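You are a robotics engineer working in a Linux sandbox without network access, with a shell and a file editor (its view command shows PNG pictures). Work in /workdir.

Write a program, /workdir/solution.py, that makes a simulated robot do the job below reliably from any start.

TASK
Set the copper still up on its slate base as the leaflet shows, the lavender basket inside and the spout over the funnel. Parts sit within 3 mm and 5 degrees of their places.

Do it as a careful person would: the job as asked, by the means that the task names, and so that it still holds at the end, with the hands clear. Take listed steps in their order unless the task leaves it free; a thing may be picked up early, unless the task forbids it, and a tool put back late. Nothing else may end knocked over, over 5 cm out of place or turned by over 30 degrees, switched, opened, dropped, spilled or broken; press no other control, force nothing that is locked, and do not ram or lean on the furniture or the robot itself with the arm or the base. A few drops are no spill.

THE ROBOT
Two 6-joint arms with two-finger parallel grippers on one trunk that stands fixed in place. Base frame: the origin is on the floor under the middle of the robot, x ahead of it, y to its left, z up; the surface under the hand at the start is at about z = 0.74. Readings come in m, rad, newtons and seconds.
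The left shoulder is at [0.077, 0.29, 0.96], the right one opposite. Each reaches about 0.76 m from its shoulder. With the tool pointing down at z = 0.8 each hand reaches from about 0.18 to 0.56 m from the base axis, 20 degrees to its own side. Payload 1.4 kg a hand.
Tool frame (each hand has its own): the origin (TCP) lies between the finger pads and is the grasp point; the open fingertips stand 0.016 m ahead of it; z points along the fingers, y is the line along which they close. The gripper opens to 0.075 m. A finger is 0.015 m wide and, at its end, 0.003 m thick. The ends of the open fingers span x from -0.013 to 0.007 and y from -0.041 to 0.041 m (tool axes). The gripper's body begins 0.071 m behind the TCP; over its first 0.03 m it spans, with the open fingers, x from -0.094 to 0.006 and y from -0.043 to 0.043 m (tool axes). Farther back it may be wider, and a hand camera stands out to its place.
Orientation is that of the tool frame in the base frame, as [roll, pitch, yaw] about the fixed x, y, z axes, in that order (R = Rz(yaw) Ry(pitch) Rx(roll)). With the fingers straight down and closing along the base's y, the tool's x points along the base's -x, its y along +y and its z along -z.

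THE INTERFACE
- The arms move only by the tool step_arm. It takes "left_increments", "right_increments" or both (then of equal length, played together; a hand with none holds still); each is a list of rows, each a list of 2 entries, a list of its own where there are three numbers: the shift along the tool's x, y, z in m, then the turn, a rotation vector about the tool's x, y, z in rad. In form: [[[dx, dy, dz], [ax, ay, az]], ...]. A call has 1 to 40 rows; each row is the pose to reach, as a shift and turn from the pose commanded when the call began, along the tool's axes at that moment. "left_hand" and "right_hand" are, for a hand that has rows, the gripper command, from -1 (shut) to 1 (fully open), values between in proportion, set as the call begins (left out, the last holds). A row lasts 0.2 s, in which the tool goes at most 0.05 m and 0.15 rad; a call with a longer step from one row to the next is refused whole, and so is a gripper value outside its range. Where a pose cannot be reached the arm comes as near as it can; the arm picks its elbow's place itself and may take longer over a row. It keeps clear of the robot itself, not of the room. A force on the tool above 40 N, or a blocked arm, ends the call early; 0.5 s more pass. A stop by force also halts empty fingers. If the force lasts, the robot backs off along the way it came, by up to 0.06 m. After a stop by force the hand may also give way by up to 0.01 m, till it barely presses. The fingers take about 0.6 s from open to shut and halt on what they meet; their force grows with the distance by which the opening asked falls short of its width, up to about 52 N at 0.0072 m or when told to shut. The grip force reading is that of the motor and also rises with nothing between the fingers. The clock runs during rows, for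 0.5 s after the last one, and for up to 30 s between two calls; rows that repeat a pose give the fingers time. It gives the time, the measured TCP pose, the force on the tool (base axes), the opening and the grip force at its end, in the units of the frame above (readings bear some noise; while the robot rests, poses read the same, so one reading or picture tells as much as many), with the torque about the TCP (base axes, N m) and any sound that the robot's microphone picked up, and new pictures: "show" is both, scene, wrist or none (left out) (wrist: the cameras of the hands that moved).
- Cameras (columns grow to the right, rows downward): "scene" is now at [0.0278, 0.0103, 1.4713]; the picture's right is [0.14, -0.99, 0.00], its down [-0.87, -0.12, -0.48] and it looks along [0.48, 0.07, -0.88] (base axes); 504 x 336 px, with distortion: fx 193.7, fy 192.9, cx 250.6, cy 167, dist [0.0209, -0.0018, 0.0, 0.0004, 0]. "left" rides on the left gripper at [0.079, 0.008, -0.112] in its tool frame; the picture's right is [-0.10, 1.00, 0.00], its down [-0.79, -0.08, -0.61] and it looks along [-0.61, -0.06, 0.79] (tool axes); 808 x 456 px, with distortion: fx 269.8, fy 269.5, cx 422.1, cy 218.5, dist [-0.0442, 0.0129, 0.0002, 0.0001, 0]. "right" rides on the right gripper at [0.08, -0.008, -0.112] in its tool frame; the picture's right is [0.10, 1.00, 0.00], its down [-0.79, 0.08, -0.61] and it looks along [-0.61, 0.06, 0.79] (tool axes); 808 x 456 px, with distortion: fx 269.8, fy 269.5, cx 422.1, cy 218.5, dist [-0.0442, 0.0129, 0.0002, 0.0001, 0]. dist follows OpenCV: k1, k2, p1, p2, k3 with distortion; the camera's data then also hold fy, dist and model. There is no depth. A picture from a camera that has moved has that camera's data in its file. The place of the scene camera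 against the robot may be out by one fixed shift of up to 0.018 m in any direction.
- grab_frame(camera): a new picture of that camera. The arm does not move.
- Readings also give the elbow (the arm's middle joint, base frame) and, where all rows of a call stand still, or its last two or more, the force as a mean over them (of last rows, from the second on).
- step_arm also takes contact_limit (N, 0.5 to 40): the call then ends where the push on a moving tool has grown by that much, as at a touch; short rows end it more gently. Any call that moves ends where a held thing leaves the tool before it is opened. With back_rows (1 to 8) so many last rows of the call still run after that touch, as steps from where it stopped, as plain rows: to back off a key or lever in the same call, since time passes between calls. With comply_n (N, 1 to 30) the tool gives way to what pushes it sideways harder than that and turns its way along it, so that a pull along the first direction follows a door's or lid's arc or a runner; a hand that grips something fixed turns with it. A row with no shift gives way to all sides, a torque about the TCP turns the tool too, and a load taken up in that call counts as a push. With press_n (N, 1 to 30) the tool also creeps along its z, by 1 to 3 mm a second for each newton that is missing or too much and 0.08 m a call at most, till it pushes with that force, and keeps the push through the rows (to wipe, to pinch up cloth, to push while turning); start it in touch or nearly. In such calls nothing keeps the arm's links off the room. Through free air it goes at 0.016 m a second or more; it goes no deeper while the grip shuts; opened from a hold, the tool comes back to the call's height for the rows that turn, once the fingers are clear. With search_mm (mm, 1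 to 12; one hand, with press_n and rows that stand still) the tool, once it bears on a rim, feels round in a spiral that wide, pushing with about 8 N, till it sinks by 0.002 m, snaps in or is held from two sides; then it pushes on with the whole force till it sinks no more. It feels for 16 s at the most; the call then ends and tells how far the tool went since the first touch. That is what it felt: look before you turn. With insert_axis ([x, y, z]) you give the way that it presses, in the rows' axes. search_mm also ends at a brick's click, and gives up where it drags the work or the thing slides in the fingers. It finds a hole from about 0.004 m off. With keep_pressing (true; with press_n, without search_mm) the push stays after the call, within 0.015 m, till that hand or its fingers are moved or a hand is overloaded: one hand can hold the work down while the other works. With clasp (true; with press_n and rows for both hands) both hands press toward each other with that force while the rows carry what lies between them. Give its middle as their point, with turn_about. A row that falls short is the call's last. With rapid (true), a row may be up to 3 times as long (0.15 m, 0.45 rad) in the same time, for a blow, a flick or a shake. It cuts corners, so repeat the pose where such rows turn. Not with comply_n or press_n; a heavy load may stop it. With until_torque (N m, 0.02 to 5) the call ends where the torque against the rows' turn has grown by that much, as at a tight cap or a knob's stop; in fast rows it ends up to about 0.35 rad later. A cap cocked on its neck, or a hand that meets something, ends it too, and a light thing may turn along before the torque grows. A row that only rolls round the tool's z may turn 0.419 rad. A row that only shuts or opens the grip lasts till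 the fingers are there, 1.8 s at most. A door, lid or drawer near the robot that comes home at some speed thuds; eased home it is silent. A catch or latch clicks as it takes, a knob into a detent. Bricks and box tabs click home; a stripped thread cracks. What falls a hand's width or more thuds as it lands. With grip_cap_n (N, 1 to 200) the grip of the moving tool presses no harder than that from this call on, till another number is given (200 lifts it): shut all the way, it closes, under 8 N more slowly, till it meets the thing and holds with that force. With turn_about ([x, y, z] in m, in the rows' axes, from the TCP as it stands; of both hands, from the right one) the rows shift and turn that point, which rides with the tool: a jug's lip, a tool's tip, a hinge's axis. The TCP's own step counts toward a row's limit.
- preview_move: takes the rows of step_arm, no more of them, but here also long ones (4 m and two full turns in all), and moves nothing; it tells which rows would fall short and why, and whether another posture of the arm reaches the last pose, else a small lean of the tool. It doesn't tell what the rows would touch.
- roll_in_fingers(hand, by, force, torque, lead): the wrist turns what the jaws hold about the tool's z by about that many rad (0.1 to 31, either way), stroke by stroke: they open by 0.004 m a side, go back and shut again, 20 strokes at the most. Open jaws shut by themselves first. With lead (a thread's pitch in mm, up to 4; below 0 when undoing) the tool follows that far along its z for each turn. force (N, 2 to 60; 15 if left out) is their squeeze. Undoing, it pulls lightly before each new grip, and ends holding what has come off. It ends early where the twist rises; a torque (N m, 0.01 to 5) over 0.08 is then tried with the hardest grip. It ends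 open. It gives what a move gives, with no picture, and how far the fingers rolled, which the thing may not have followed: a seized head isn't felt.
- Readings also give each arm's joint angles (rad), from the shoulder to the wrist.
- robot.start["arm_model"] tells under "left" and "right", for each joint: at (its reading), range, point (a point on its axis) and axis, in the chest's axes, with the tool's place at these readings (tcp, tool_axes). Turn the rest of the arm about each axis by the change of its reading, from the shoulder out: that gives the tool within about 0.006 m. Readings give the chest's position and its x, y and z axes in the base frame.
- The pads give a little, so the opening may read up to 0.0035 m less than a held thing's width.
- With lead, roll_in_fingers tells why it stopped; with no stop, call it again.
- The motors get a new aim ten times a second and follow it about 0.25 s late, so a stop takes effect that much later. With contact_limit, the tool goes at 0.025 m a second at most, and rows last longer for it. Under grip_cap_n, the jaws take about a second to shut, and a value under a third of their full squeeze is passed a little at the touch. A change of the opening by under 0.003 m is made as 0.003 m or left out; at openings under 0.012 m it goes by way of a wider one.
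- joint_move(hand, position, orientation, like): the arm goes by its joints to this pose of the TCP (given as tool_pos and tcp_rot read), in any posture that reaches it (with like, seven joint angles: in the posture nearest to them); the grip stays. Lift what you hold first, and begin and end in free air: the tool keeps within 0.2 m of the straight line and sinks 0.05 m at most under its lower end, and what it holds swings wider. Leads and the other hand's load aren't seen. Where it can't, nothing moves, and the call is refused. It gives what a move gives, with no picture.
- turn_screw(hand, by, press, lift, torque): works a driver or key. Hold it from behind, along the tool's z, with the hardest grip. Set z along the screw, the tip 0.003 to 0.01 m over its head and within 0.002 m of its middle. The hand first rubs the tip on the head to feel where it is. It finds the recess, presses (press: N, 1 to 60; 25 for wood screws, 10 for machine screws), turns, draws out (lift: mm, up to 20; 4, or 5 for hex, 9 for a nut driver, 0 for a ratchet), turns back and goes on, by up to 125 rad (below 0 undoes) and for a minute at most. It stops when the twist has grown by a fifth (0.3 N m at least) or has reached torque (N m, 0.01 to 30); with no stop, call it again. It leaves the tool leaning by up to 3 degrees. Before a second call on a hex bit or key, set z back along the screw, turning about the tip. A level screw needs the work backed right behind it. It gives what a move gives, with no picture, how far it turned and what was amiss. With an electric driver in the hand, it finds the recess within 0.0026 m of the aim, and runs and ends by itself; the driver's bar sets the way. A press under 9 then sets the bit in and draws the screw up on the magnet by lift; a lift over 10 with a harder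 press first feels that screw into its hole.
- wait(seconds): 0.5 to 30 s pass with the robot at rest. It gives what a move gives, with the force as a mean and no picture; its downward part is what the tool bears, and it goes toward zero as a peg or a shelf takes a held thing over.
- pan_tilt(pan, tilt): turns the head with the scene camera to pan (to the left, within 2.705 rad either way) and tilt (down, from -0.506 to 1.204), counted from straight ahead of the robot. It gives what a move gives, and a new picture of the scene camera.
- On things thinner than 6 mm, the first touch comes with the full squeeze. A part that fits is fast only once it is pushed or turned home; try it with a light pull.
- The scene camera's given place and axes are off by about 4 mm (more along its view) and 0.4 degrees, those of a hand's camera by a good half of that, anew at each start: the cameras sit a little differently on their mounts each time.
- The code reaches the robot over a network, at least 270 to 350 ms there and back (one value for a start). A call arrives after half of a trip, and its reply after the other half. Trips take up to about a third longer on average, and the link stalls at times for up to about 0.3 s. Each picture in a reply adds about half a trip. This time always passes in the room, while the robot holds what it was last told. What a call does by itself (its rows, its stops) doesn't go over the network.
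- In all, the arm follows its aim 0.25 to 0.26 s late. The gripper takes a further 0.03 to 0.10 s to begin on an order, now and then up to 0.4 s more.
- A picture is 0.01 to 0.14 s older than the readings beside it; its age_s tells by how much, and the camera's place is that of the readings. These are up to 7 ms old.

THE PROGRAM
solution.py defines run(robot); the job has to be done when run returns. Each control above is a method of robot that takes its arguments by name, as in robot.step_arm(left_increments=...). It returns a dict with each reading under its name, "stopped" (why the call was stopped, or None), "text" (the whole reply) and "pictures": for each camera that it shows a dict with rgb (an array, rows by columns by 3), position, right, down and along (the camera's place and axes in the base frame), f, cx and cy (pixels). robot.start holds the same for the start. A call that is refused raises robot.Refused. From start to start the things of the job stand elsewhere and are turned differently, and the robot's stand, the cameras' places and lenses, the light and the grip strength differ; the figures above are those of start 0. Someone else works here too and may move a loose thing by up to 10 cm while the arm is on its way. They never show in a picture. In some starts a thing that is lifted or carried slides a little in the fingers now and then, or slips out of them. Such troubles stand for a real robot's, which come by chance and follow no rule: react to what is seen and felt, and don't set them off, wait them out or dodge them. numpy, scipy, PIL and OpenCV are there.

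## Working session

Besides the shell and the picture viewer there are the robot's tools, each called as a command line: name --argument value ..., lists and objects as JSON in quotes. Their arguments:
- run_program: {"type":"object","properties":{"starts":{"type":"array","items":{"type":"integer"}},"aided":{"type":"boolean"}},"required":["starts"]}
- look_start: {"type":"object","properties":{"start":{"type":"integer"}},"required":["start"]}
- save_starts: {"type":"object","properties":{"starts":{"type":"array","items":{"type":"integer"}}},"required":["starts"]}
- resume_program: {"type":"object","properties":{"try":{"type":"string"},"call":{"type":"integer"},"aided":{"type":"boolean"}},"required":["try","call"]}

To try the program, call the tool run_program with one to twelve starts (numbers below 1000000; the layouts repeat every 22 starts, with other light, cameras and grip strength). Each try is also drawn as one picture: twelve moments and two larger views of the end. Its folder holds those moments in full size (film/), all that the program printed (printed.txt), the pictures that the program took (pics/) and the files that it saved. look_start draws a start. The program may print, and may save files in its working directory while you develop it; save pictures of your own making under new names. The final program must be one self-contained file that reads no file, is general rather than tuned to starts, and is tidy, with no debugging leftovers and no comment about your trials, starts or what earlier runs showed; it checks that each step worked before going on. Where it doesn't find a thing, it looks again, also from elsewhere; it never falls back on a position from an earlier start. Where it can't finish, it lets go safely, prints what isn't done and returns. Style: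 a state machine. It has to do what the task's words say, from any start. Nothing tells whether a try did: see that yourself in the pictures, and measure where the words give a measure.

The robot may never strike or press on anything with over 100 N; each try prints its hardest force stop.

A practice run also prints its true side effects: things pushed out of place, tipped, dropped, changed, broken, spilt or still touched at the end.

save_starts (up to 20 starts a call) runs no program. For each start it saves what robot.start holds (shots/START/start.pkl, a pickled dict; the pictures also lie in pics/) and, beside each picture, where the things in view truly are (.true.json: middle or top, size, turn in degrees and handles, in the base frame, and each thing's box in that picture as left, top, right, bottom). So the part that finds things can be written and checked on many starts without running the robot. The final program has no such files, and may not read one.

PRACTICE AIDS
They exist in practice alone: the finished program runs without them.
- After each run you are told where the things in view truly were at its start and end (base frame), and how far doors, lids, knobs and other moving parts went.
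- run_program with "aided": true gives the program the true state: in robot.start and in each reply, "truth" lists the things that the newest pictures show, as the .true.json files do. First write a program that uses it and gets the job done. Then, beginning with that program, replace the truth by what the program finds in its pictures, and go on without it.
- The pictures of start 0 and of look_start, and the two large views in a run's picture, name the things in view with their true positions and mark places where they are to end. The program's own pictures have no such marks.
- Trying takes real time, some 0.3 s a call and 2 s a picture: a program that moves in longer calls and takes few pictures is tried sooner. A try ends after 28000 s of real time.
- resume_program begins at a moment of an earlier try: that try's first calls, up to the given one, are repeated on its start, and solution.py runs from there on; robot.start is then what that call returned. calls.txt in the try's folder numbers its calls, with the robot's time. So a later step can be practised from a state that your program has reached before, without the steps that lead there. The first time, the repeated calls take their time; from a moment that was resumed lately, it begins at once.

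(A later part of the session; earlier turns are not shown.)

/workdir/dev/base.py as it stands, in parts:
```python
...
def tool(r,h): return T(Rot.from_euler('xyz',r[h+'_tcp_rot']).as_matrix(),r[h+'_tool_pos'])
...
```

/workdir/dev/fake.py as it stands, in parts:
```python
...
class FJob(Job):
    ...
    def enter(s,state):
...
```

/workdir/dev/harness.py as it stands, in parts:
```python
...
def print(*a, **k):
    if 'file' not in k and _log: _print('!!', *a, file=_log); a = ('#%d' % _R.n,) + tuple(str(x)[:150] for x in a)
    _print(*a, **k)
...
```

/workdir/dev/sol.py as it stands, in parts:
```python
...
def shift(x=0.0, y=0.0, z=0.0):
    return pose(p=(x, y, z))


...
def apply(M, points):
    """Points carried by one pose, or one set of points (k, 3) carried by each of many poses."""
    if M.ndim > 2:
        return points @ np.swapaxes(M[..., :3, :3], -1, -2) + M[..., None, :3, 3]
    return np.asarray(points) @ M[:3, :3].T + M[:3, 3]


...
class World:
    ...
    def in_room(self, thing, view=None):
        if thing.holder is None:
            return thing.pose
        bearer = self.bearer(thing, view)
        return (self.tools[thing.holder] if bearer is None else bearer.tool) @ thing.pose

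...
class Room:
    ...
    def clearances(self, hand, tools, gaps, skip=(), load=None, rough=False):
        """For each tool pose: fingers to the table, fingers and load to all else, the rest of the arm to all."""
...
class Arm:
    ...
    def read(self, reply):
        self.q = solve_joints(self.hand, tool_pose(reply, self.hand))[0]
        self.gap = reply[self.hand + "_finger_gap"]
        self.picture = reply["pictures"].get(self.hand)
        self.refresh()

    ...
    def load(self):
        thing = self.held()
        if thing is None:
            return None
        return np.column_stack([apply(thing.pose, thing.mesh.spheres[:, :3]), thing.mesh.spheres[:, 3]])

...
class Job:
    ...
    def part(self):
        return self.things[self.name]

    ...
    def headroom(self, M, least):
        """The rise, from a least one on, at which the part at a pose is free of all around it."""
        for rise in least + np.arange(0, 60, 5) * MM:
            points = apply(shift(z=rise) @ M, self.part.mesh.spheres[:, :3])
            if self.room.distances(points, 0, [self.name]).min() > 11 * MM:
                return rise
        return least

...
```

```bash
cd /workdir && cat src/60* | sed -n 1,135p; ls runs | tail -45 | tr '\n' ' '
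```

```text
# ---------------------------------------------------------------- room for the arms

def finger_spheres():
    """Rows of x, y, z and radius that fill the finger on the +y side of a shut hand."""
    levels, fronts, thicknesses, backs = np.transpose([(z, b[0], c[1], d) for z, _, b, c, d in FINGER_SECTIONS])
    rows, z = [], levels[-1] - 1.4
    while z > -55:
        front, radius, back = (np.interp(z, levels, row) for row in (fronts, thicknesses / 2, backs))
        count = int((front - back) / max(1.9 * radius, 4)) + 1
        rows += [(x, radius, z, radius) for x in np.linspace(back + radius, front - radius, count)]
        z -= max(1.5 * radius, 4)
    return np.array(rows) * MM


FINGER_SPHERES = finger_spheres()
HAND_SPHERES = MM * np.array(
    [(x, y, z, 18) for x in (-82, -55, -28, -2) for y in (-32, -11, 11, 32) for z in (-75, -92)]
    + [(-44, 0, z, 38) for z in (-115, -145, -175, -200)] + [(83, 0, -120, 30), (52, 0, -120, 20), (22, 0, -115, 20)])
LINK_SPHERES = {3: MM * np.array([(0, 0, z, 46) for z in (0, 37, 74)] + [(-30, 0, 60, 44), (-60, 0, 74, 45)]),
                2: MM * np.array([(0, 0, 0, 58)] + [(-60, 0, z, 52) for z in (10, 60, 110, 160, 205)]),
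                1: MM * np.array([(0, 0, 200, 58)])}
GUARDED_FINGER = MM * np.array([(3, 1, 11, 10), (-6, -3, -10, 21), (-21, -7, -30, 30), (0, 10, -37, 15), (0, 19, -57, 14),
                                (-43, -4, -58, 36), (-84, 13, -61, 19)])
GUARDED_HAND = MM * np.array([(-14, 19, -77, 29), (-75, 24, -82, 25), (87, 0, -119, 22), (-45, 0, -172, 37)])
FAR = 60 * MM
PARK = {"left": pose(pointing_down(35 * DEG, 12 * DEG), (0.245, 0.45, 1.02)),
        "right": pose(pointing_down(0, 12 * DEG), (0.27, -0.32, 1.03))}


def finger_points(gaps, spheres=FINGER_SPHERES):
    """In the tool frame, for each gap: the centres of both fingers' spheres; and their radii."""
    one = spheres[:, :3] + np.multiply.outer(np.asarray(gaps) / 2, Y)[..., None, :]
    return np.concatenate([one, one * (1, -1, 1)], -2), np.tile(spheres[:, 3], 2)


def trunk_distance(points):
    """From points to the robot's deck, mast and shoulders."""
    x, y, z = np.moveaxis(points, -1, 0)
    deck = np.hypot(np.maximum(x - DECK_FRONT, 0), np.maximum(z - DECK_TOP, 0))
    shoulder = np.hypot(np.hypot(x - 0.06, np.abs(y) - 0.3), np.maximum(z - 0.978, 0)) - 0.055
    return np.minimum(np.minimum(deck, shoulder), np.hypot(x, y) - 0.05)


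def guard_clearances(calibration, q, gaps):
    """For true joint angles: how far the robot, which goes by its readings, is from refusing to come nearer to itself."""
    tools = forward(calibration.hand, q - calibration.values[:6])
    spheres = finger_points(gaps, GUARDED_FINGER), finger_points(0.0, GUARDED_HAND)
    return np.min([(trunk_distance(apply(tools, centres)) - radii).min(1) for centres, radii in spheres], 0)


def body(calibration, tools, q, gaps, load=None, rough=False):
    """An arm as spheres at each of many tool poses: centres, radii, and how many are of the fingers and the load."""
    fingers, radii = finger_points(gaps, FINGER_SPHERES[::4] + (0, 0, 0, 1.5 * MM) if rough else FINGER_SPHERES)
    if load is not None:
        fingers = np.concatenate([fingers, np.broadcast_to(load[:, :3], (len(tools), len(load), 3))], 1)
        radii = np.r_[radii, load[:, 3]]
    frames = link_frames(calibration.hand, q)
    centres = [apply(tools, fingers), apply(tools, HAND_SPHERES[:, :3])]
    centres += [apply(calibration.seat() @ frames[k], spheres[:, :3]) for k, spheres in LINK_SPHERES.items()]
    others = [spheres[:, 3] for spheres in (HAND_SPHERES, *LINK_SPHERES.values())]
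    return np.concatenate(centres, 1), np.concatenate([radii, *others]), len(radii)


def other(hand):
    return HANDS[1 - HANDS.index(hand)]


class Room:
    """What an arm has to keep clear of: table, wall, its stand, clutter, the known things and the other arm."""

    def __init__(self, world):
        self.world = world
        self.near_edge, self.right_edge = 0.15, -0.25
        self.clutter = self.heights = None
        self.bodies = {}
        self.floor, self.ghosts = TABLE_Z, []

    def set_clutter(self, heights):
        self.heights = heights
        cells = np.argwhere(heights[::2, ::2, None] > np.arange(0, 0.3, 2 * Volume.CELL)) * 2 * Volume.CELL
        self.clutter = Field(cells + (*TABLE_AREA[0], TABLE_Z), 2 * Volume.CELL, FAR) if len(cells) else None

    def open_places(self):
        """Points just over the table, all over the part of it that is free of tall things."""
        cells = np.argwhere(self.heights[::8, ::8] <= Volume.LOW_CLUTTER) * 8 * Volume.CELL + TABLE_AREA[0]
        cells = cells[(cells > (self.near_edge, self.right_edge)).all(1) & (cells[:, 0] < 0.72)]
        return np.column_stack([cells, np.full(len(cells), TABLE_Z + 25 * MM)])

    def set_arm(self, hand, tool, gap, load=None):
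        calibration = self.world.arms[hand]
        centres, radii, _ = body(calibration, tool[None], calibration.solve(tool[None])[0], [gap], load)
        self.bodies[hand] = np.float32(centres[0]), np.float32(radii)

    @contextlib.contextmanager
    def arms_parked(self, hands=HANDS):
        actual = dict(self.bodies)
        for hand in hands:
            self.set_arm(hand, PARK[hand], 0.0)
        try:
            yield
        finally:
            self.bodies = actual

    @contextlib.contextmanager
    def wary_of(self, names, ghosts):
        """Keeps the arms above things that may be anywhere, and off meshes at poses where these may still be."""
        heights = [np.ptp(MESHES[name].corners @ rot_x(roll)[2]) for name in names for roll in likely_rolls(name)]
        self.floor, self.ghosts = TABLE_Z + max(heights), ghosts
        try:
            yield
        finally:
            self.floor, self.ghosts = TABLE_Z, []

    def distances(self, points, radii, skip=(), beside=None):
        """From spheres to all but the table and the things to skip; beside names an arm that is in the way."""
        points, radii = np.float32(points), np.broadcast_to(np.float32(radii), points.shape[:-1])
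        wall = points[..., 1] - min(-0.48, self.right_edge - 0.18)
        distance = np.minimum(np.minimum(wall, trunk_distance(points)), FAR + radii)
        if self.clutter is not None:
            distance = np.minimum(distance, self.clutter(points) - 3 * MM)
        standing = [(thing.mesh, thing.pose) for thing in self.world.things.values()
                    if thing.pose is not None and thing.holder is None and thing.name not in skip]
        for mesh, M in standing + self.ghosts:
            corners = apply(M, mesh.corners)
            near = within_box(points, distance, corners.min(0), corners.max(0))
            distance[near] = np.minimum(distance[near], mesh.distance(apply(inverse(M), points[near])))
        if beside in self.bodies:
            centres, sizes = self.bodies[beside]
            near = within_box(points, distance, (centres - sizes[:, None]).min(0), (centres + sizes[:, None]).max(0))
            for group in (sizes < 6 * MM, (sizes >= 6 * MM) & (sizes < 25 * MM), sizes >= 25 * MM):
                found, k = cKDTree(centres[group]).query(points[near])
                distance[near] = np.minimum(distance[near], found - sizes[group][k])
        return distance - radii

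    def clearances(self, hand, tools, gaps, skip=(), load=None, rough=False):
019_start11 019_start6 020_start18 021_start10 021_start12 021_start14 021_start16 021_start18 021_start20 021_start5 021_start7 022_start3 023_start45 023_start46 023_start47 023_start48 023_start50 023_start52 023_start55 023_start62 023_start64 024_start66 024_start71 024_start73 024_start75 024_start79 024_start82 024_start85 024_start87 025_start65 025_start76 025_start78 025_start80 025_start81 025_start83 025_start84 025_start86 026_start79 026_start89 026_start90 026_start91 026_start92 026_start94 026_start96 026_start99 
```

```bash
cd /workdir && ./lg 025_start84 | grep -i "funnel\|thermo" | cut -c1-700; cat > tmp/c3.py <<'EOF'
from fake import *
j=FJob(18); t=j.things
sol.print=lambda *a: None
state=j.take_stock
while state is not None:
    if state.__name__=='lift' and j.name=='funnel':
        a=j.arm; print('tool',a.tool[:3,3],a.tool[:3,2],'gap',a.gap)
        M=j.world.in_room(j.part); print('headroom',j.headroom(M,.028))
        for z in (0,.01,.02,.03,.05): print(z,j.room.clearances(a.hand,(shift(z=z)@a.tool)[None],a.gap,['funnel'],a.load())*1e3, j.room.clearances(a.hand,(shift(z=z)@a.tool)[None],a.gap,['funnel'])*1e3)
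        print(apply(M,j.part.mesh.corners)[:,0].min(), j.room.near_edge)
        break
    state=j.enter(state)
EOF
./py tmp/c3.py
```

```text
funnel #42 right table cost 13.5 lean 20/20; #44 funne 0.89/57 d0.3; #45 funne 0.87/46 d0.1; #51 funne 1.00/106 d0.8; SET_DOWN funnel #54 ; #58 funne 0.98/60 d1.2; 
funnel #167 left seat cost 0.8 lean 10/10; #169 flask 0.95/42 d1.0|funne 1.00/73 d0.3; #170 funne 0.97/98 d0.0; #175 funne 0.89/84 d0.2; CENTRE funnel #186 ; #187 funne 1.00/75 d0.2; SET_DOWN funnel #189 ; #193 funne 0.99/72 d0.8; SITS [ 0.6 -0.2  0.3] tilt 0.5 yaw -45.1; 
thermometer #276 right seat cost 47.5 lean 16/90; #278 therm 0.92/60 d0.3; #279 therm 0.92/83 d0.1; #286 therm 0.79/68 d0.5; CENTRE thermometer #293 ; #294 therm 0.95/37 d0.0; SET_DOWN thermometer #297 ; #301 therm 0.98/49 d0.8; SITS [-0.3  0.3  0.6] tilt 0.2 yaw 75.1; INSPECT the still #301 ; #302 therm 0.64/66 d1.4; #304 ; !! The still is set up.; TRUE burn(-1,-2,0|0,0) wide(-1,-1,0|0,0) boil(-1,-1,-0|0,0) bask(-1,-2,-0|0,0) dome(0,-1,0|0,0) flas(0,0,0|0,0) funn(1,-0,0|0,0) tall(0,-1,0|0,0) pot(1,-0,0|0,0) pipe(1,-1,-0|0,0) ther(1,-1,0|0,0); END; 
tool [ 0.18 -0.15  0.78] [-0.34 -0.   -0.94] gap 0.0404
headroom 0.028
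0 [[-2.01 -2.    6.37]] [[23.72 10.47  6.37]]
0.01 [[ 7.99 -2.    6.52]] [[33.72 10.47  6.52]]
0.02 [[17.99 -2.    6.66]] [[43.72 10.47  6.66]]
0.03 [[27.99 -2.    6.82]] [[53.72 10.47  6.82]]
0.05 [[47.99 -2.    7.13]] [[73.72 10.47  7.13]]
0.15606184242822535 0.16
```

```bash
cd /workdir && (./rp 025; ./st runs/025_start8[0-6] runs/026_start92 runs/026_start96) 2>&1 | cut -c1-220; ./mk '{}'
```

```text
025_start65 rms 0.56 p99 1.8 {'pot': 1, 'dome': 2} #259 ['pot'] #294 ['pipe']
025_start76 rms 0.55 p99 1.5 {}
025_start78 rms 0.61 p99 3.3 {'pot': 7}
025_start80 rms 0.53 p99 1.5 {'pipe': 1}
025_start81 rms 0.37 p99 0.8 {}
025_start83 rms 1.09 p99 3.3 {'dome': 41, 'wide': 3, 'pipe': 5, 'ther': 1}
025_start84 rms 0.56 p99 1.5 {} #262 ['pipe']
025_start86 rms 0.46 p99 1.3 {}
025_start80 True 4+15s 
025_start81 True 5+28s 
025_start83 True 5+21s 
025_start84 True 5+20s 
025_start86 True 5+20s 
026_start92 True 5+26s 
026_start96 True 5+23s 
{}
```

```bash
cd /workdir && cat build.py; mkdir -p tmp/old && cat tmp/src_v18/* > /dev/null; cp dev/sol.py tmp/sol_new.py; python - <<'EOF'
import glob
open('/workdir/dev/sol.py','w').write('\n\n'.join(open(f).read() for f in sorted(glob.glob('/workdir/tmp/src_v18/*.py'))))
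EOF
./rp 025 2>&1 | cut -c1-200; cp tmp/sol_new.py dev/sol.py; cat tmp/h9.py
```

```text
import glob,sys
out=sys.argv[1] if len(sys.argv)>1 else 'dev/sol.py'
parts=[open(f).read().strip('\n') for f in sorted(glob.glob('/workdir/src/*.py'))]
open(out,'w').write('\n\n\n'.join(parts)+'\n')
025_start65 rms 0.59 p99 1.9 {'pot': 1, 'dome': 3} #259 ['pot']
025_start76 rms 0.56 p99 1.5 {}
025_start78 rms 0.64 p99 3.5 {'pot': 7}
025_start80 rms 0.52 p99 1.4 {'pipe': 1}
025_start81 rms 0.38 p99 0.9 {}
025_start83 rms 1.13 p99 3.7 {'dome': 43, 'wide': 3, 'pipe': 5, 'ther': 1}
025_start84 rms 0.56 p99 1.7 {'ther': 1} #262 ['pipe']
025_start86 rms 0.46 p99 1.3 {}
from tools import *
history(sys.argv[1],sys.argv[2].split(','),int(sys.argv[3]),int(sys.argv[4]))
```

run_program --starts '[114,106,109,101,118,103,110,119]' --aided true

```text
start 114: the program ran to its end; ended at 592 s after 258 calls; force stops 0; side effects: none; picture: runs/027_start114/film.png
truly, at the start (base frame, m): slate still base middle [0.473, 0.057, 0.753], turned -9.0 degrees; spirit burner middle [0.484, 0.262, 0.762], turned -45.0 degrees; wide iron stand middle [0.415, 0.452, 0.77], turned 165.0 degrees; copper boiler middle [0.58, 0.428, 0.778], turned -156.0 degrees; lavender basket middle [0.334, 0.223, 0.769], turned 168.0 degrees; onion dome middle [0.309, 0.324, 0.781], turned -97.0 degrees; small glass flask middle [0.517, -0.259, 0.768], turned -114.0 degrees; enamel funnel middle [0.337, -0.065, 0.753], turned -175.0 degrees; tall iron stand middle [0.322, -0.216, 0.785], turned 163.0 degrees; cooling pot middle [0.639, -0.227, 0.785], turned -46.0 degrees; swan neck pipe middle [0.471, -0.188, 0.75], turned -169.0 degrees; thermometer middle [0.36, -0.301, 0.749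], turned 14.0 degrees; drilled oak block middle [0.466, -0.107, 0.762], turned -178.0 degrees
truly, at the end (base frame, m): slate still base middle [0.473, 0.057, 0.753], turned -9.0 degrees; spirit burner middle [0.381, 0.07, 0.78], turned -68.0 degrees; wide iron stand middle [0.382, 0.069, 0.788], turned 81.0 degrees; copper boiler middle [0.382, 0.069, 0.848], turned 149.0 degrees; onion dome middle [0.382, 0.07, 0.913], turned -136.0 degrees; small glass flask middle [0.592, 0.04, 0.786], turned -107.0 degrees; enamel funnel middle [0.591, 0.04, 0.817], turned -179.0 degrees; tall iron stand middle [0.521, 0.05, 0.803], turned 171.0 degrees; cooling pot middle [0.537, 0.045, 0.885], turned -15.0 degrees; swan neck pipe middle [0.452, 0.06, 0.956], turned -8.0 degrees; thermometer middle [0.382, 0.071, 1.012], turned -56.0 degrees; address label middle [0.36, 0.61, 0.815], turned -90.0 degrees; label feeder middle [0.386, 0.61, 0.777], turned -90.0 degrees; drilled oak block middle [0.466, -0.107, 0.762], turned -178.0 degrees
truly, parts that move: brown carton right bottom flap turns from 90 (shut) to 0 (open) degrees: -0 at the start, -0 to -0 on the way, -0 at the end; brown carton right top flap turns from 90 (shut) to 0 (open) degrees: -0 at the start, -0 to -0 on the way, -0 at the end
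#257 The still is set up.
TRUE over 2.6mm/3deg: pot(1,-0,0|-6,0)

start 106: the program ran to its end; ended at 1715 s after 476 calls; force stops 0; side effects: none; picture: runs/027_start106/film.png
truly, at the start (base frame, m): slate still base middle [0.386, -0.025, 0.753], turned 38.0 degrees; spirit burner middle [0.234, 0.218, 0.762], turned -96.0 degrees; wide iron stand middle [0.351, 0.318, 0.77], turned 13.0 degrees; copper boiler middle [0.565, 0.36, 0.778], turned -147.0 degrees; lavender basket middle [0.345, 0.188, 0.769], turned -137.0 degrees; onion dome middle [0.506, 0.197, 0.781], turned -73.0 degrees; small glass flask middle [0.37, -0.314, 0.768], turned 171.0 degrees; enamel funnel middle [0.178, -0.155, 0.757], turned 91.0 degrees; tall iron stand middle [0.238, -0.325, 0.785], turned -13.0 degrees; cooling pot middle [0.522, -0.32, 0.785], turned -5.0 degrees; swan neck pipe middle [0.435, -0.222, 0.786], turned 180.0 degrees; thermometer middle [0.189, -0.231, 0.749], turned 1.0 degrees; drilled oak block middle [0.368, -0.222, 0.762], turned -180.0 degrees; leaflet middle [0.678, 0.038, 0.873], turned -89.0 degrees
truly, at the end (base frame, m): slate still base middle [0.386, -0.025, 0.753], turned 38.0 degrees; spirit burner middle [0.314, -0.083, 0.78], turned -133.0 degrees; wide iron stand middle [0.312, -0.082, 0.788], turned -50.0 degrees; copper boiler middle [0.313, -0.082, 0.848], turned 145.0 degrees; onion dome middle [0.313, -0.083, 0.913], turned -111.0 degrees; small glass flask middle [0.48, 0.049, 0.786], turned 180.0 degrees; enamel funnel middle [0.481, 0.049, 0.817], turned 69.0 degrees; tall iron stand middle [0.424, 0.005, 0.803], turned 39.0 degrees; cooling pot middle [0.437, 0.015, 0.885], turned 39.0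 degrees; swan neck pipe middle [0.368, -0.04, 0.956], turned 38.0 degrees; thermometer middle [0.189, -0.231, 0.749], turned 1.0 degrees; address label middle [0.26, 0.51, 0.815], turned -90.0 degrees; label feeder middle [0.286, 0.51, 0.777], turned -90.0 degrees; drilled oak block middle [0.367, -0.222, 0.762], turned -180.0 degrees; brown carton right bottom flap middle [0.238, 0.7, 0.744], turned to -0.0 degrees (shut 90.0, open 0.0); brown carton back bottom flap middle [0.234, 0.735, 0.751], turned to 0.0 degrees (shut 90.0, open 0.0)
truly, parts that move: brown carton right top flap turns from 90 (shut) to 0 (open) degrees: -0 at the start, -0 to -0 on the way, -0 at the end; brown carton back top flap turns from 90 (shut) to 0 (open) degrees: 0 at the start, 0 to 0 on the way, 0 at the end; brown carton right bottom flap turns from 90 (shut) to 0 (open) degrees: -0 at the start, -0 to -0 on the way, -0 at the end; brown carton right wall turns from 90 (shut) to 0 (open) degrees: 2 at the start, 2 to 2 on the way, 2 at the end; brown carton back wall turns from 90 (shut) to 0 (open) degrees: 178 at the start, 178 to 178 on the way, 178 at the end; brown carton back bottom flap turns from 90 (shut) to 0 (open) degrees: 0 at the start, 0 to 0 on the way, 0 at the end
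#256 pot: it does not sit in its place
#317 thermometer: things are not as they were
#336 thermometer: the thermometer is nowhere to be seen
#356 thermometer: the thermometer is nowhere to be seen
#375 thermometer: the thermometer is nowhere to be seen
#393 thermometer: the thermometer is nowhere to be seen
#404 thermometer: no grasp is within reach
#420 thermometer: the thermometer is nowhere to be seen
#426 thermometer: no grasp is within reach
#442 thermometer: the thermometer is nowhere to be seen
#458 thermometer: the thermometer is nowhere to be seen
#474 thermometer: the thermometer is nowhere to be seen
#475 Not done: thermometer
TRUE over 2.6mm/3deg: ther(-190,-41,-263|0,96)

start 109: the program ran to its end; ended at 737 s after 310 calls; force stops 0; side effects: none; picture: runs/027_start109/film.png
truly, at the start (base frame, m): slate still base middle [0.512, 0.06, 0.753], turned -91.0 degrees; spirit burner middle [0.431, 0.279, 0.762], turned 22.0 degrees; wide iron stand middle [0.454, 0.409, 0.77], turned 9.0 degrees; copper boiler middle [0.637, 0.411, 0.778], turned -16.0 degrees; lavender basket middle [0.365, 0.192, 0.769], turned 42.0 degrees; onion dome middle [0.648, 0.277, 0.781], turned 86.0 degrees; small glass flask middle [0.551, -0.293, 0.768], turned 37.0 degrees; enamel funnel middle [0.401, 0.005, 0.757], turned 94.0 degrees; tall iron stand middle [0.396, -0.278, 0.785], turned -94.0 degrees; cooling pot middle [0.751, -0.257, 0.785], turned -86.0 degrees; swan neck pipe middle [0.655, 0.051, 0.75], turned 92.0 degrees; thermometer middle [0.364, -0.099, 0.749], turned -96.0 degrees; address label middle [0.41, 0.56, 0.815], turned -90.0 degrees; label feeder middle [0.436, 0.56, 0.777], turned -90.0 degrees; drilled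 oak block middle [0.518, -0.172, 0.762], turned -180.0 degrees; brown carton right bottom flap middle [0.388, 0.75, 0.744], turned to -0.0 degrees (shut 90.0, open 0.0)
truly, at the end (base frame, m): slate still base middle [0.512, 0.06, 0.753], turned -91.0 degrees; spirit burner middle [0.512, 0.152, 0.78], turned 6.0 degrees; wide iron stand middle [0.513, 0.153, 0.788], turned -1.0 degrees; copper boiler middle [0.513, 0.151, 0.848], turned -48.0 degrees; onion dome middle [0.514, 0.152, 0.913], turned 68.0 degrees; small glass flask middle [0.51, -0.059, 0.786], turned 66.0 degrees; enamel funnel middle [0.51, -0.059, 0.817], turned 78.0 degrees; tall iron stand middle [0.511, 0.013, 0.803], turned -91.0 degrees; cooling pot middle [0.511, -0.004, 0.885], turned -92.0 degrees; swan neck pipe middle [0.513, 0.083, 0.956], turned -91.0 degrees; thermometer middle [0.515, 0.153, 1.012], turned 123.0 degrees; address label middle [0.41, 0.56, 0.815], turned -90.0 degrees; label feeder middle [0.436, 0.56, 0.777], turned -90.0 degrees; drilled oak block middle [0.518, -0.172, 0.762], turned -180.0 degrees
truly, parts that move: brown carton right bottom flap turns from 90 (shut) to 0 (open) degrees: -0 at the start, -0 to -0 on the way, -0 at the end; brown carton right wall turns from 90 (shut) to 0 (open) degrees: 2 at the start, 2 to 2 on the way, 2 at the end; brown carton back bottom flap turns from 90 (shut) to 0 (open) degrees: 0 at the start, 0 to 0 on the way, 0 at the end; brown carton back wall turns from 90 (shut) to 0 (open) degrees: 178 at the start, 178 to 178 on the way, 178 at the end; brown carton right top flap turns from 90 (shut) to 0 (open) degrees: -0 at the start, -0 to -0 on the way, -0 at the end
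#229 pot: it does not sit in its place
#309 The still is set up.
TRUE over 2.6mm/3deg:

start 101: the program ran to its end; ended at 714 s after 297 calls; force stops 0; side effects: none; picture: runs/027_start101/film.png
truly, at the start (base frame, m): slate still base middle [0.455, 0.048, 0.753], turned -90.0 degrees; spirit burner middle [0.583, 0.463, 0.762], turned -101.0 degrees; wide iron stand middle [0.382, 0.414, 0.77], turned -18.0 degrees; copper boiler middle [0.569, 0.329, 0.778], turned -61.0 degrees; lavender basket middle [0.314, 0.244, 0.769], turned 22.0 degrees; onion dome middle [0.589, 0.076, 0.781], turned -80.0 degrees; small glass flask middle [0.423, -0.313, 0.768], turned -102.0 degrees; enamel funnel middle [0.315, -0.128, 0.753], turned -30.0 degrees; tall iron stand middle [0.309, -0.272, 0.785], turned 75.0 degrees; cooling pot middle [0.604, -0.332, 0.785], turned -3.0 degrees; swan neck pipe middle [0.57, -0.158, 0.759], turned 80.0 degrees; thermometer middle [0.582, -0.045, 0.749], turned -40.0 degrees; drilled oak block middle [0.467, -0.172, 0.762], turned -180.0 degrees
truly, at the end (base frame, m): slate still base middle [0.455, 0.047, 0.753], turned -90.0 degrees; spirit burner middle [0.455, 0.139, 0.78], turned -147.0 degrees; wide iron stand middle [0.456, 0.14, 0.788], turned -90.0 degrees; copper boiler middle [0.455, 0.139, 0.848], turned -91.0 degrees; onion dome middle [0.456, 0.14, 0.913], turned -81.0 degrees; small glass flask middle [0.455, -0.072, 0.786], turned -71.0 degrees; enamel funnel middle [0.454, -0.072, 0.817], turned -75.0 degrees; tall iron stand middle [0.455, 0.0, 0.803], turned 90.0 degrees; cooling pot middle [0.455, -0.017, 0.885], turned -90.0 degrees; swan neck pipe middle [0.456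, 0.07, 0.956], turned -90.0 degrees; thermometer middle [0.456, 0.139, 1.012], turned 4.0 degrees; address label middle [0.36, 0.56, 0.815], turned -90.0 degrees; label feeder middle [0.386, 0.56, 0.777], turned -90.0 degrees; drilled oak block middle [0.467, -0.172, 0.762], turned -180.0 degrees; brown carton right bottom flap middle [0.338, 0.75, 0.744], turned to -0.0 degrees (shut 90.0, open 0.0); brown carton back bottom flap middle [0.334, 0.785, 0.751], turned to 0.0 degrees (shut 90.0, open 0.0)
truly, parts that move: brown carton back bottom flap turns from 90 (shut) to 0 (open) degrees: 0 at the start, 0 to 0 on the way, 0 at the end; brown carton right bottom flap turns from 90 (shut) to 0 (open) degrees: -0 at the start, -0 to -0 on the way, -0 at the end; brown carton right top flap turns from 90 (shut) to 0 (open) degrees: -0 at the start, -0 to -0 on the way, -0 at the end; brown carton right wall turns from 90 (shut) to 0 (open) degrees: 2 at the start, 2 to 2 on the way, 2 at the end
#41 wide stand: things are not as they were
#296 The still is set up.
TRUE over 2.6mm/3deg:

start 118: the program ran to its end; ended at 597 s after 247 calls; force stops 0; side effects: none; picture: runs/027_start118/film.png
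truly, at the start (base frame, m): slate still base middle [0.405, -0.052, 0.753], turned -90.0 degrees; spirit burner middle [0.284, -0.132, 0.762], turned -14.0 degrees; wide iron stand middle [0.368, 0.313, 0.77], turned -69.0 degrees; copper boiler middle [0.563, 0.328, 0.778], turned -7.0 degrees; lavender basket middle [0.37, 0.187, 0.769], turned -157.0 degrees; onion dome middle [0.53, 0.186, 0.781], turned -131.0 degrees; small glass flask middle [0.384, -0.375, 0.768], turned -111.0 degrees; enamel funnel middle [0.259, -0.226, 0.752], turned -49.0 degrees; tall iron stand middle [0.293, -0.365, 0.785], turned -92.0 degrees; cooling pot middle [0.551, -0.381, 0.785], turned -21.0 degrees; swan neck pipe middle [0.572, -0.121, 0.75], turned 40.0 degrees; thermometer middle [0.567, -0.094, 0.749], turned -11.0 degrees; drilled oak block middle [0.418, -0.272, 0.762], turned -180.0 degrees; address label middle [0.31, 0.46, 0.815], turned -90.0 degrees
truly, at the end (base frame, m): slate still base middle [0.405, -0.053, 0.753], turned -90.0 degrees; spirit burner middle [0.405, 0.04, 0.78], turned 2.0 degrees; wide iron stand middle [0.405, 0.039, 0.788], turned -90.0 degrees; copper boiler middle [0.406, 0.039, 0.848], turned -52.0 degrees; onion dome middle [0.406, 0.039, 0.913], turned -147.0 degrees; small glass flask middle [0.405, -0.172, 0.786], turned -80.0 degrees; enamel funnel middle [0.405, -0.173, 0.817], turned -103.0 degrees; tall iron stand middle [0.405, -0.101, 0.803], turned -90.0 degrees; cooling pot middle [0.405, -0.117, 0.885], turned -91.0 degrees; swan neck pipe middle [0.405, -0.03, 0.956], turned -90.0 degrees; thermometer middle [0.406, 0.04, 1.012], turned 131.0 degrees; address label middle [0.31, 0.46, 0.815], turned -90.0 degrees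; label feeder middle [0.336, 0.46, 0.777], turned -90.0 degrees; drilled oak block middle [0.418, -0.272, 0.762], turned -180.0 degrees; brown carton right bottom flap middle [0.288, 0.65, 0.744], turned to -0.0 degrees (shut 90.0, open 0.0); brown carton back bottom flap middle [0.284, 0.685, 0.751], turned to 0.0 degrees (shut 90.0, open 0.0)
truly, parts that move: brown carton back bottom flap turns from 90 (shut) to 0 (open) degrees: 0 at the start, 0 to 0 on the way, 0 at the end; brown carton right bottom flap turns from 90 (shut) to 0 (open) degrees: -0 at the start, -0 to -0 on the way, -0 at the end; brown carton right top flap turns from 90 (shut) to 0 (open) degrees: -0 at the start, -0 to -0 on the way, -0 at the end; brown carton right wall turns from 90 (shut) to 0 (open) degrees: 2 at the start, 2 to 2 on the way, 2 at the end; brown carton back wall turns from 90 (shut) to 0 (open) degrees: 178 at the start, 178 to 178 on the way, 178 at the end
#246 The still is set up.
TRUE over 2.6mm/3deg:

start 103: the program ran to its end; ended at 701 s after 280 calls; force stops 0; side effects: none; picture: runs/027_start103/film.png
truly, at the start (base frame, m): slate still base middle [0.356, 0.044, 0.753], turned -86.0 degrees; spirit burner middle [0.283, 0.271, 0.762], turned -29.0 degrees; wide iron stand middle [0.302, 0.416, 0.77], turned -21.0 degrees; copper boiler middle [0.462, 0.401, 0.778], turned 177.0 degrees; lavender basket middle [0.501, 0.019, 0.769], turned -40.0 degrees; onion dome middle [0.511, 0.155, 0.781], turned 3.0 degrees; small glass flask middle [0.421, -0.3, 0.768], turned 116.0 degrees; enamel funnel middle [0.236, -0.087, 0.757], turned -91.0 degrees; tall iron stand middle [0.313, -0.255, 0.785], turned -180.0 degrees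; cooling pot middle [0.526, -0.294, 0.785], turned 0.0 degrees; swan neck pipe middle [0.47, -0.147, 0.759], turned 115.0 degrees; thermometer middle [0.212, -0.024, 0.749], turned -79.0 degrees; drilled oak block middle [0.367, -0.172, 0.762], turned 180.0 degrees; leaflet middle [0.674, 0.017, 0.873], turned -90.0 degrees
truly, at the end (base frame, m): slate still base middle [0.356, 0.044, 0.753], turned -86.0 degrees; spirit burner middle [0.35, 0.136, 0.78], turned -55.0 degrees; wide iron stand middle [0.35, 0.136, 0.788], turned -86.0 degrees; copper boiler middle [0.35, 0.135, 0.848], turned 136.0 degrees; onion dome middle [0.35, 0.136, 0.913], turned -9.0 degrees; small glass flask middle [0.365, -0.074, 0.786], turned 149.0 degrees; enamel funnel middle [0.365, -0.075, 0.817], turned -101.0 degrees; tall iron stand middle [0.358, -0.003, 0.803], turned -176.0 degrees; cooling pot middle [0.361, -0.02, 0.885], turned -87.0 degrees; swan neck pipe middle [0.355, 0.067, 0.956], turned -86.0 degrees; thermometer middle [0.35, 0.136, 1.012], turned 68.0 degrees; address label middle [0.26, 0.56, 0.815], turned -90.0 degrees; label feeder middle [0.286, 0.56, 0.777], turned -90.0 degrees; drilled oak block middle [0.368, -0.172, 0.762], turned 180.0 degrees; brown carton right bottom flap middle [0.238, 0.75, 0.744], turned to -0.0 degrees (shut 90.0, open 0.0); brown carton back bottom flap middle [0.234, 0.785, 0.751], turned to 0.0 degrees (shut 90.0, open 0.0)
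truly, parts that move: brown carton back bottom flap turns from 90 (shut) to 0 (open) degrees: 0 at the start, 0 to 0 on the way, 0 at the end; brown carton right bottom flap turns from 90 (shut) to 0 (open) degrees: -0 at the start, -0 to -0 on the way, -0 at the end; brown carton right top flap turns from 90 (shut) to 0 (open) degrees: -0 at the start, -0 to -0 on the way, -0 at the end; brown carton right wall turns from 90 (shut) to 0 (open) degrees: 2 at the start, 2 to 2 on the way, 2 at the end; brown carton back wall turns from 90 (shut) to 0 (open) degrees: 178 at the start, 178 to 178 on the way, 178 at the end
#84 basket: the left arm was halted: stopped in row 5 (left hand): the held thing left the tool; the commanded pose is now the measured one
#133 flask: things are not as they were
#279 The still is set up.
TRUE over 2.6mm/3deg:

start 110: the program ran to its end; ended at 762 s after 329 calls; force stops 0; side effects: none; picture: runs/027_start110/film.png
truly, at the start (base frame, m): slate still base middle [0.45, 0.047, 0.753], turned 171.0 degrees; spirit burner middle [0.36, 0.202, 0.762], turned 77.0 degrees; wide iron stand middle [0.415, 0.466, 0.77], turned 68.0 degrees; copper boiler middle [0.576, 0.381, 0.778], turned -153.0 degrees; lavender basket middle [0.36, 0.326, 0.769], turned -141.0 degrees; onion dome middle [0.488, 0.221, 0.781], turned -79.0 degrees; small glass flask middle [0.4, -0.231, 0.768], turned 108.0 degrees; enamel funnel middle [0.31, -0.106, 0.763], turned -88.0 degrees; tall iron stand middle [0.315, -0.215, 0.785], turned -92.0 degrees; cooling pot middle [0.626, -0.247, 0.785], turned 143.0 degrees; swan neck pipe middle [0.51, -0.101, 0.786], turned -178.0 degrees; thermometer middle [0.463, -0.171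, 0.749], turned -91.0 degrees; drilled oak block middle [0.442, -0.103, 0.762], turned -178.0 degrees
truly, at the end (base frame, m): slate still base middle [0.45, 0.047, 0.753], turned 171.0 degrees; spirit burner middle [0.542, 0.031, 0.78], turned 62.0 degrees; wide iron stand middle [0.541, 0.031, 0.788], turned -10.0 degrees; copper boiler middle [0.542, 0.031, 0.848], turned 169.0 degrees; onion dome middle [0.542, 0.032, 0.913], turned -105.0 degrees; small glass flask middle [0.332, 0.068, 0.786], turned 144.0 degrees; enamel funnel middle [0.333, 0.067, 0.817], turned -69.0 degrees; tall iron stand middle [0.404, 0.056, 0.803], turned -99.0 degrees; cooling pot middle [0.388, 0.058, 0.885], turned 171.0 degrees; swan neck pipe middle [0.473, 0.044, 0.956], turned 171.0 degrees; thermometer middle [0.542, 0.033, 1.012], turned 129.0 degrees; address label middle [0.36, 0.61, 0.815], turned -90.0 degrees; label feeder middle [0.386, 0.61, 0.777], turned -90.0 degrees; drilled oak block middle [0.442, -0.103, 0.762], turned -178.0 degrees
truly, parts that move: brown carton right bottom flap turns from 90 (shut) to 0 (open) degrees: -0 at the start, -0 to -0 on the way, -0 at the end; brown carton right top flap turns from 90 (shut) to 0 (open) degrees: -0 at the start, -0 to -0 on the way, -0 at the end; brown carton back bottom flap turns from 90 (shut) to 0 (open) degrees: 0 at the start, 0 to 0 on the way, 0 at the end
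#32 burner: it is caught on the rim of its seat
#139 dome: it does not sit in its place
#242 pot: it does not sit in its place
#328 The still is set up.
TRUE over 2.6mm/3deg:

start 119: the program ran to its end; ended at 617 s after 261 calls; force stops 0; side effects: none; picture: runs/027_start119/film.png
truly, at the start (base frame, m): slate still base middle [0.455, -0.002, 0.753], turned -90.0 degrees; spirit burner middle [0.382, 0.234, 0.762], turned -60.0 degrees; wide iron stand middle [0.369, 0.373, 0.77], turned -176.0 degrees; copper boiler middle [0.535, 0.406, 0.778], turned -71.0 degrees; lavender basket middle [0.571, 0.022, 0.769], turned -11.0 degrees; onion dome middle [0.555, 0.226, 0.781], turned 103.0 degrees; small glass flask middle [0.436, -0.342, 0.768], turned 88.0 degrees; enamel funnel middle [0.61, -0.295, 0.757], turned -85.0 degrees; tall iron stand middle [0.322, -0.331, 0.785], turned -84.0 degrees; cooling pot middle [0.704, -0.256, 0.785], turned 83.0 degrees; swan neck pipe middle [0.535, -0.222, 0.786], turned 180.0 degrees; thermometer middle [0.304, -0.137, 0.749], turned -112.0 degrees; drilled oak block middle [0.468, -0.222, 0.762], turned -180.0 degrees; address label middle [0.36, 0.51, 0.815], turned -90.0 degrees; label feeder middle [0.386, 0.51, 0.777], turned -90.0 degrees; leaflet middle [0.744, 0.105, 0.873], turned -93.0 degrees
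truly, at the end (base frame, m): slate still base middle [0.455, -0.002, 0.753], turned -90.0 degrees; spirit burner middle [0.455, 0.089, 0.78], turned -75.0 degrees; wide iron stand middle [0.455, 0.09, 0.788], turned 180.0 degrees; copper boiler middle [0.455, 0.09, 0.848], turned -114.0 degrees; onion dome middle [0.455, 0.091, 0.913], turned 84.0 degrees; small glass flask middle [0.454, -0.121, 0.786], turned 118.0 degrees; enamel funnel middle [0.455, -0.121, 0.817], turned -54.0 degrees; tall iron stand middle [0.455, -0.049, 0.803], turned -90.0 degrees; cooling pot middle [0.456, -0.066, 0.885], turned -89.0 degrees; swan neck pipe middle [0.455, 0.021, 0.956], turned -90.0 degrees; thermometer middle [0.455, 0.09, 1.012], turned 123.0 degrees; address label middle [0.36, 0.51, 0.815], turned -90.0 degrees; label feeder middle [0.386, 0.51, 0.777], turned -90.0 degrees; drilled oak block middle [0.467, -0.222, 0.762], turned 180.0 degrees; brown carton back bottom flap middle [0.334, 0.735, 0.751], turned to 0.0 degrees (shut 90.0, open 0.0); brown carton back wall middle [0.423, 0.735, 0.751], turned to 178.0 degrees (shut 90.0, open 0.0)
truly, parts that move: brown carton back bottom flap turns from 90 (shut) to 0 (open) degrees: 0 at the start, 0 to 0 on the way, 0 at the end; brown carton right bottom flap turns from 90 (shut) to 0 (open) degrees: -0 at the start, -0 to -0 on the way, -0 at the end; brown carton right top flap turns from 90 (shut) to 0 (open) degrees: -0 at the start, -0 to -0 on the way, -0 at the end; brown carton right wall turns from 90 (shut) to 0 (open) degrees: 2 at the start, 2 to 2 on the way, 2 at the end; brown carton back wall turns from 90 (shut) to 0 (open) degrees: 178 at the start, 178 to 178 on the way, 178 at the end
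#189 pot: things are not as they were
#260 The still is set up.
TRUE over 2.6mm/3deg:
```

```bash
cd /workdir && for r in 114 106 109 110 119; do echo == $r; ./lg 027_start$r | grep "^pot" | cut -c1-600; done; ./py tmp/h9.py 027_start114 pot 170 260
```

```text
== 114
pot #181 right seat cost 8.2 lean 40/40; #183 pot 0.91/205 d0.1 ; #184 pot 0.89/271 d0.1 ; #190 pot 0.91/266 d1.0 ; SIGHT pot #190 ; #191 pot 0.84/133 d0.1 ; CENTRE pot #198 ; #199 pot 0.87/270 d0.0 ; SET_DOWN pot #200 ; #204 tall  0.92/25 d1.3|pot 0.90/200 d1.4 ; SITS [ 0.6 -0.1  0.5] tilt 0.1 yaw 1.1; #205 pot 0.90/161 d0.2 ; 
== 106
pot #225 right seat cost 2.4 lean 20/20; #226 pot 0.99/141 d0.3 ; #227 pot 0.96/177 d0.2 ; #232 pot 0.90/184 d1.4|therm 0.00/44 d0.0 RETAKE1; #234 pot 0.84/183 d0.0|therm 0.00/40 d0.0 RETAKE1; CENTRE pot #242 ; #244 pot 0.87/184 d0.0|therm 0.00/43 d0.0 RETAKE1; SET_DOWN pot #246 ; #251 pot 0.90/164 d1.2|therm 0.00/39 d0.1 RETAKE1; SITS [1.9 0.9 0.3] tilt 0.2 yaw -0.3; #254 pot 0.90/204 d0.4|therm 0.28/32 d0.1 RETAKE1; #255 pot 0.81/184 d0.1 ; #256 pot 0.91/216 d0.2|therm 0.00/22 d0.1 ; !! pot: it does not sit in its place; 
pot #258 left seat cost 0.7 lean 20/20; #259 pot 0.91/204 d0.1 ; #260 pot 0.92/261 d0.1 ; #264 pot 0.89/267 d2.2 ; CENTRE pot #270 ; #271 pot 0.90/261 d0.0 ; SET_DOWN pot #273 ; #277 pot 0.95/207 d0.5 ; SITS [0.3 0.1 0.5] tilt 0.2 yaw -0.1; #278 pot 0.93/200 d0.7|therm 0.30/23 d0.2 ; 
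== 109
pot #203 right seat cost 10.7 lean 60/60; #204 pot 0.85/216 d0.1 ; #205 pot 0.80/283 d0.2 ; #209 pot 0.65/306 d0.8 ; SIGHT pot #209 ; #210 pot 0.87/129 d0.1 ; CENTRE pot #219 ; #220 pot 0.73/267 d0.1 ; SET_DOWN pot #222 ; #226 pot 0.90/187 d0.8 ; SITS [-1.   1.6  0.4] tilt 0.0 yaw -0.8; #227 pot 0.91/137 d2.2 ; #228 pot 0.84/169 d0.2 ; #229 pot 0.90/173 d0.4 ; !! pot: it does not sit in its place; 
pot #231 right seat cost 2.1 lean 40/40; #232 pot 0.89/206 d0.2 ; #233 pot 0.89/270 d0.1 ; #237 pot 0.91/286 d0.4 ; CENTRE pot #244 ; #245 pot 0.89/278 d0.0 ; SET_DOWN pot #246 ; #250 pot 0.94/195 d1.2 ; SITS [0.3 0.4 0.8] tilt 0.1 yaw 1.0; #251 pot 0.87/139 d0.2|block 0.58/26 d0.1 ; 
== 110
pot #220 right seat cost 1.4 lean 30/30; #221 pot 0.90/210 d0.2 ; #222 pot 0.89/281 d0.2 ; #228 pot 0.89/295 d1.1 ; CENTRE pot #233 ; #234 pot 0.91/292 d0.0 ; SET_DOWN pot #235 ; #239 pot 0.93/207 d1.4 ; SITS [-0.8 -2.   0.9] tilt 0.2 yaw -0.6; #240 pot 0.90/155 d0.1 ; #241 pot 0.89/218 d0.2 ; #242 pot 0.89/152 d0.0 ; !! pot: it does not sit in its place; 
pot #244 left seat cost 0.7 lean 20/20; #246 pot 0.94/202 d0.1 ; #247 pot 0.89/256 d0.1|therm 0.58/33 d0.0 ; #252 pot 0.89/267 d2.0|therm 0.58/36 d0.0 ; #253 pot 0.89/264 d0.0 ; CENTRE pot #259 ; #260 pot 0.87/264 d0.1 ; SET_DOWN pot #263 ; #267 pot 0.93/201 d1.0 ; SITS [-0.9 -0.7  0.8] tilt 0.2 yaw 0.1; #268 pot 0.87/160 d0.2 ; 
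== 119
pot #174 right table cost 18.8 lean 50/50; #175 pot 0.81/206 d0.1 ; #176 pot 0.80/265 d0.1 ; FAR #181 3.7; #181 pot 0.76/279 d0.7 ; SET_DOWN pot #184 ; #188 pot 0.76/234 d1.3 ; 
pot #188 right seat cost 1.5 lean 20/20; #189 pot 0.91/203 d2.0 ; !! pot: things are not as they were; 
pot #191 right seat cost 5.1 lean 40/40; #192 pot 0.92/203 d0.6 ; #193 pot 0.93/282 d0.5 ; #198 pot 0.87/278 d0.5 ; CENTRE pot #203 ; #204 pot 0.91/275 d0.1 ; SET_DOWN pot #207 ; #211 pot 0.92/237 d0.8 ; SITS [-0.1  0.3  0.7] tilt 0.4 yaw -0.0; #212 pot 0.90/169 d0.2 ; 
177 l  | pot true [ 208.4 -254.5   45. ] yaw -37 tilt 0 err [-0.4 -1.2  0.2] 0.6
181 l  | pot true [ 208.4 -254.5   45. ] yaw -37 tilt 0 err [-0.3 -1.2  0.2] 0.6
183 r  | pot true [ 208.4 -254.5   45. ] yaw -37 tilt 0 err [-0.4 -1.2  0.2] 0.7
184 r  | pot true [ 208.4 -254.5   45. ] yaw -37 tilt 0 err [-0.6 -1.4  0.1] 0.7
190 r  | pot* true [ 63.3  -3.1 168. ] yaw -7 tilt 1 err [0.2 1.8 0.2] 6.1
191 l  | pot* true [ 63.3  -3.1 167. ] yaw -7 tilt 1 err [0.1 1.8 1.1] 6.0
199 r  | pot* true [ 63.9  -1.  147. ] yaw -6 tilt 0 err [0.3 1.9 0.4] 6.4
204 r  | pot true [ 65.1  -1.8 145. ] yaw -6 tilt 0 err [0.2 2.1 0.5] 7.1
205 r  | pot true [ 65.1  -1.8 145. ] yaw -6 tilt 0 err [0.3 1.9 0.6] 7.2
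206 r  | pot true [ 65.1  -1.8 145. ] yaw -6 tilt 0 err [0.3 1.9 0.6] 7.1
207 r  | pot true [ 65.1  -1.8 145. ] yaw -6 tilt 0 err [0.2 1.9 0.5] 7.1
212 r  | pot true [ 65.1  -1.8 145. ] yaw -6 tilt 0 err [-0.   1.7  0.6] 7.0
213 l  | pot true [ 65.1  -1.8 145. ] yaw -6 tilt 0 err [0.1 1.8 0.6] 7.1
223 r  | pot true [ 65.1  -1.8 145. ] yaw -6 tilt 0 err [0.3 1.7 0.6] 7.0
230 r  | pot true [ 65.1  -1.8 145. ] yaw -6 tilt 0 err [0.6 1.2 0.6] 7.1
231 r  | pot true [ 65.1  -1.8 145. ] yaw -6 tilt 0 err [0.5 1.3 0.5] 7.1
232 r  | pot true [ 65.1  -1.8 145. ] yaw -6 tilt 0 err [0.5 1.3 0.6] 7.1
238 r  | pot true [ 65.1  -1.8 145. ] yaw -6 tilt 0 err [0.5 1.3 0.5] 7.1
247 r  | pot true [ 65.1  -1.8 145. ] yaw -6 tilt 0 err [0.4 1.7 0.5] 7.1
254 r  | pot true [ 65.1  -1.8 145. ] yaw -6 tilt 0 err [0.4 1.8 0.4] 7.1
255 r  | pot true [ 65.1  -1.8 145. ] yaw -6 tilt 0 err [0.4 1.7 0.4] 7.1
256 r  | pot true [ 65.1  -1.8 145. ] yaw -6 tilt 0 err [0.7 1.9 0.7] 7.2
```

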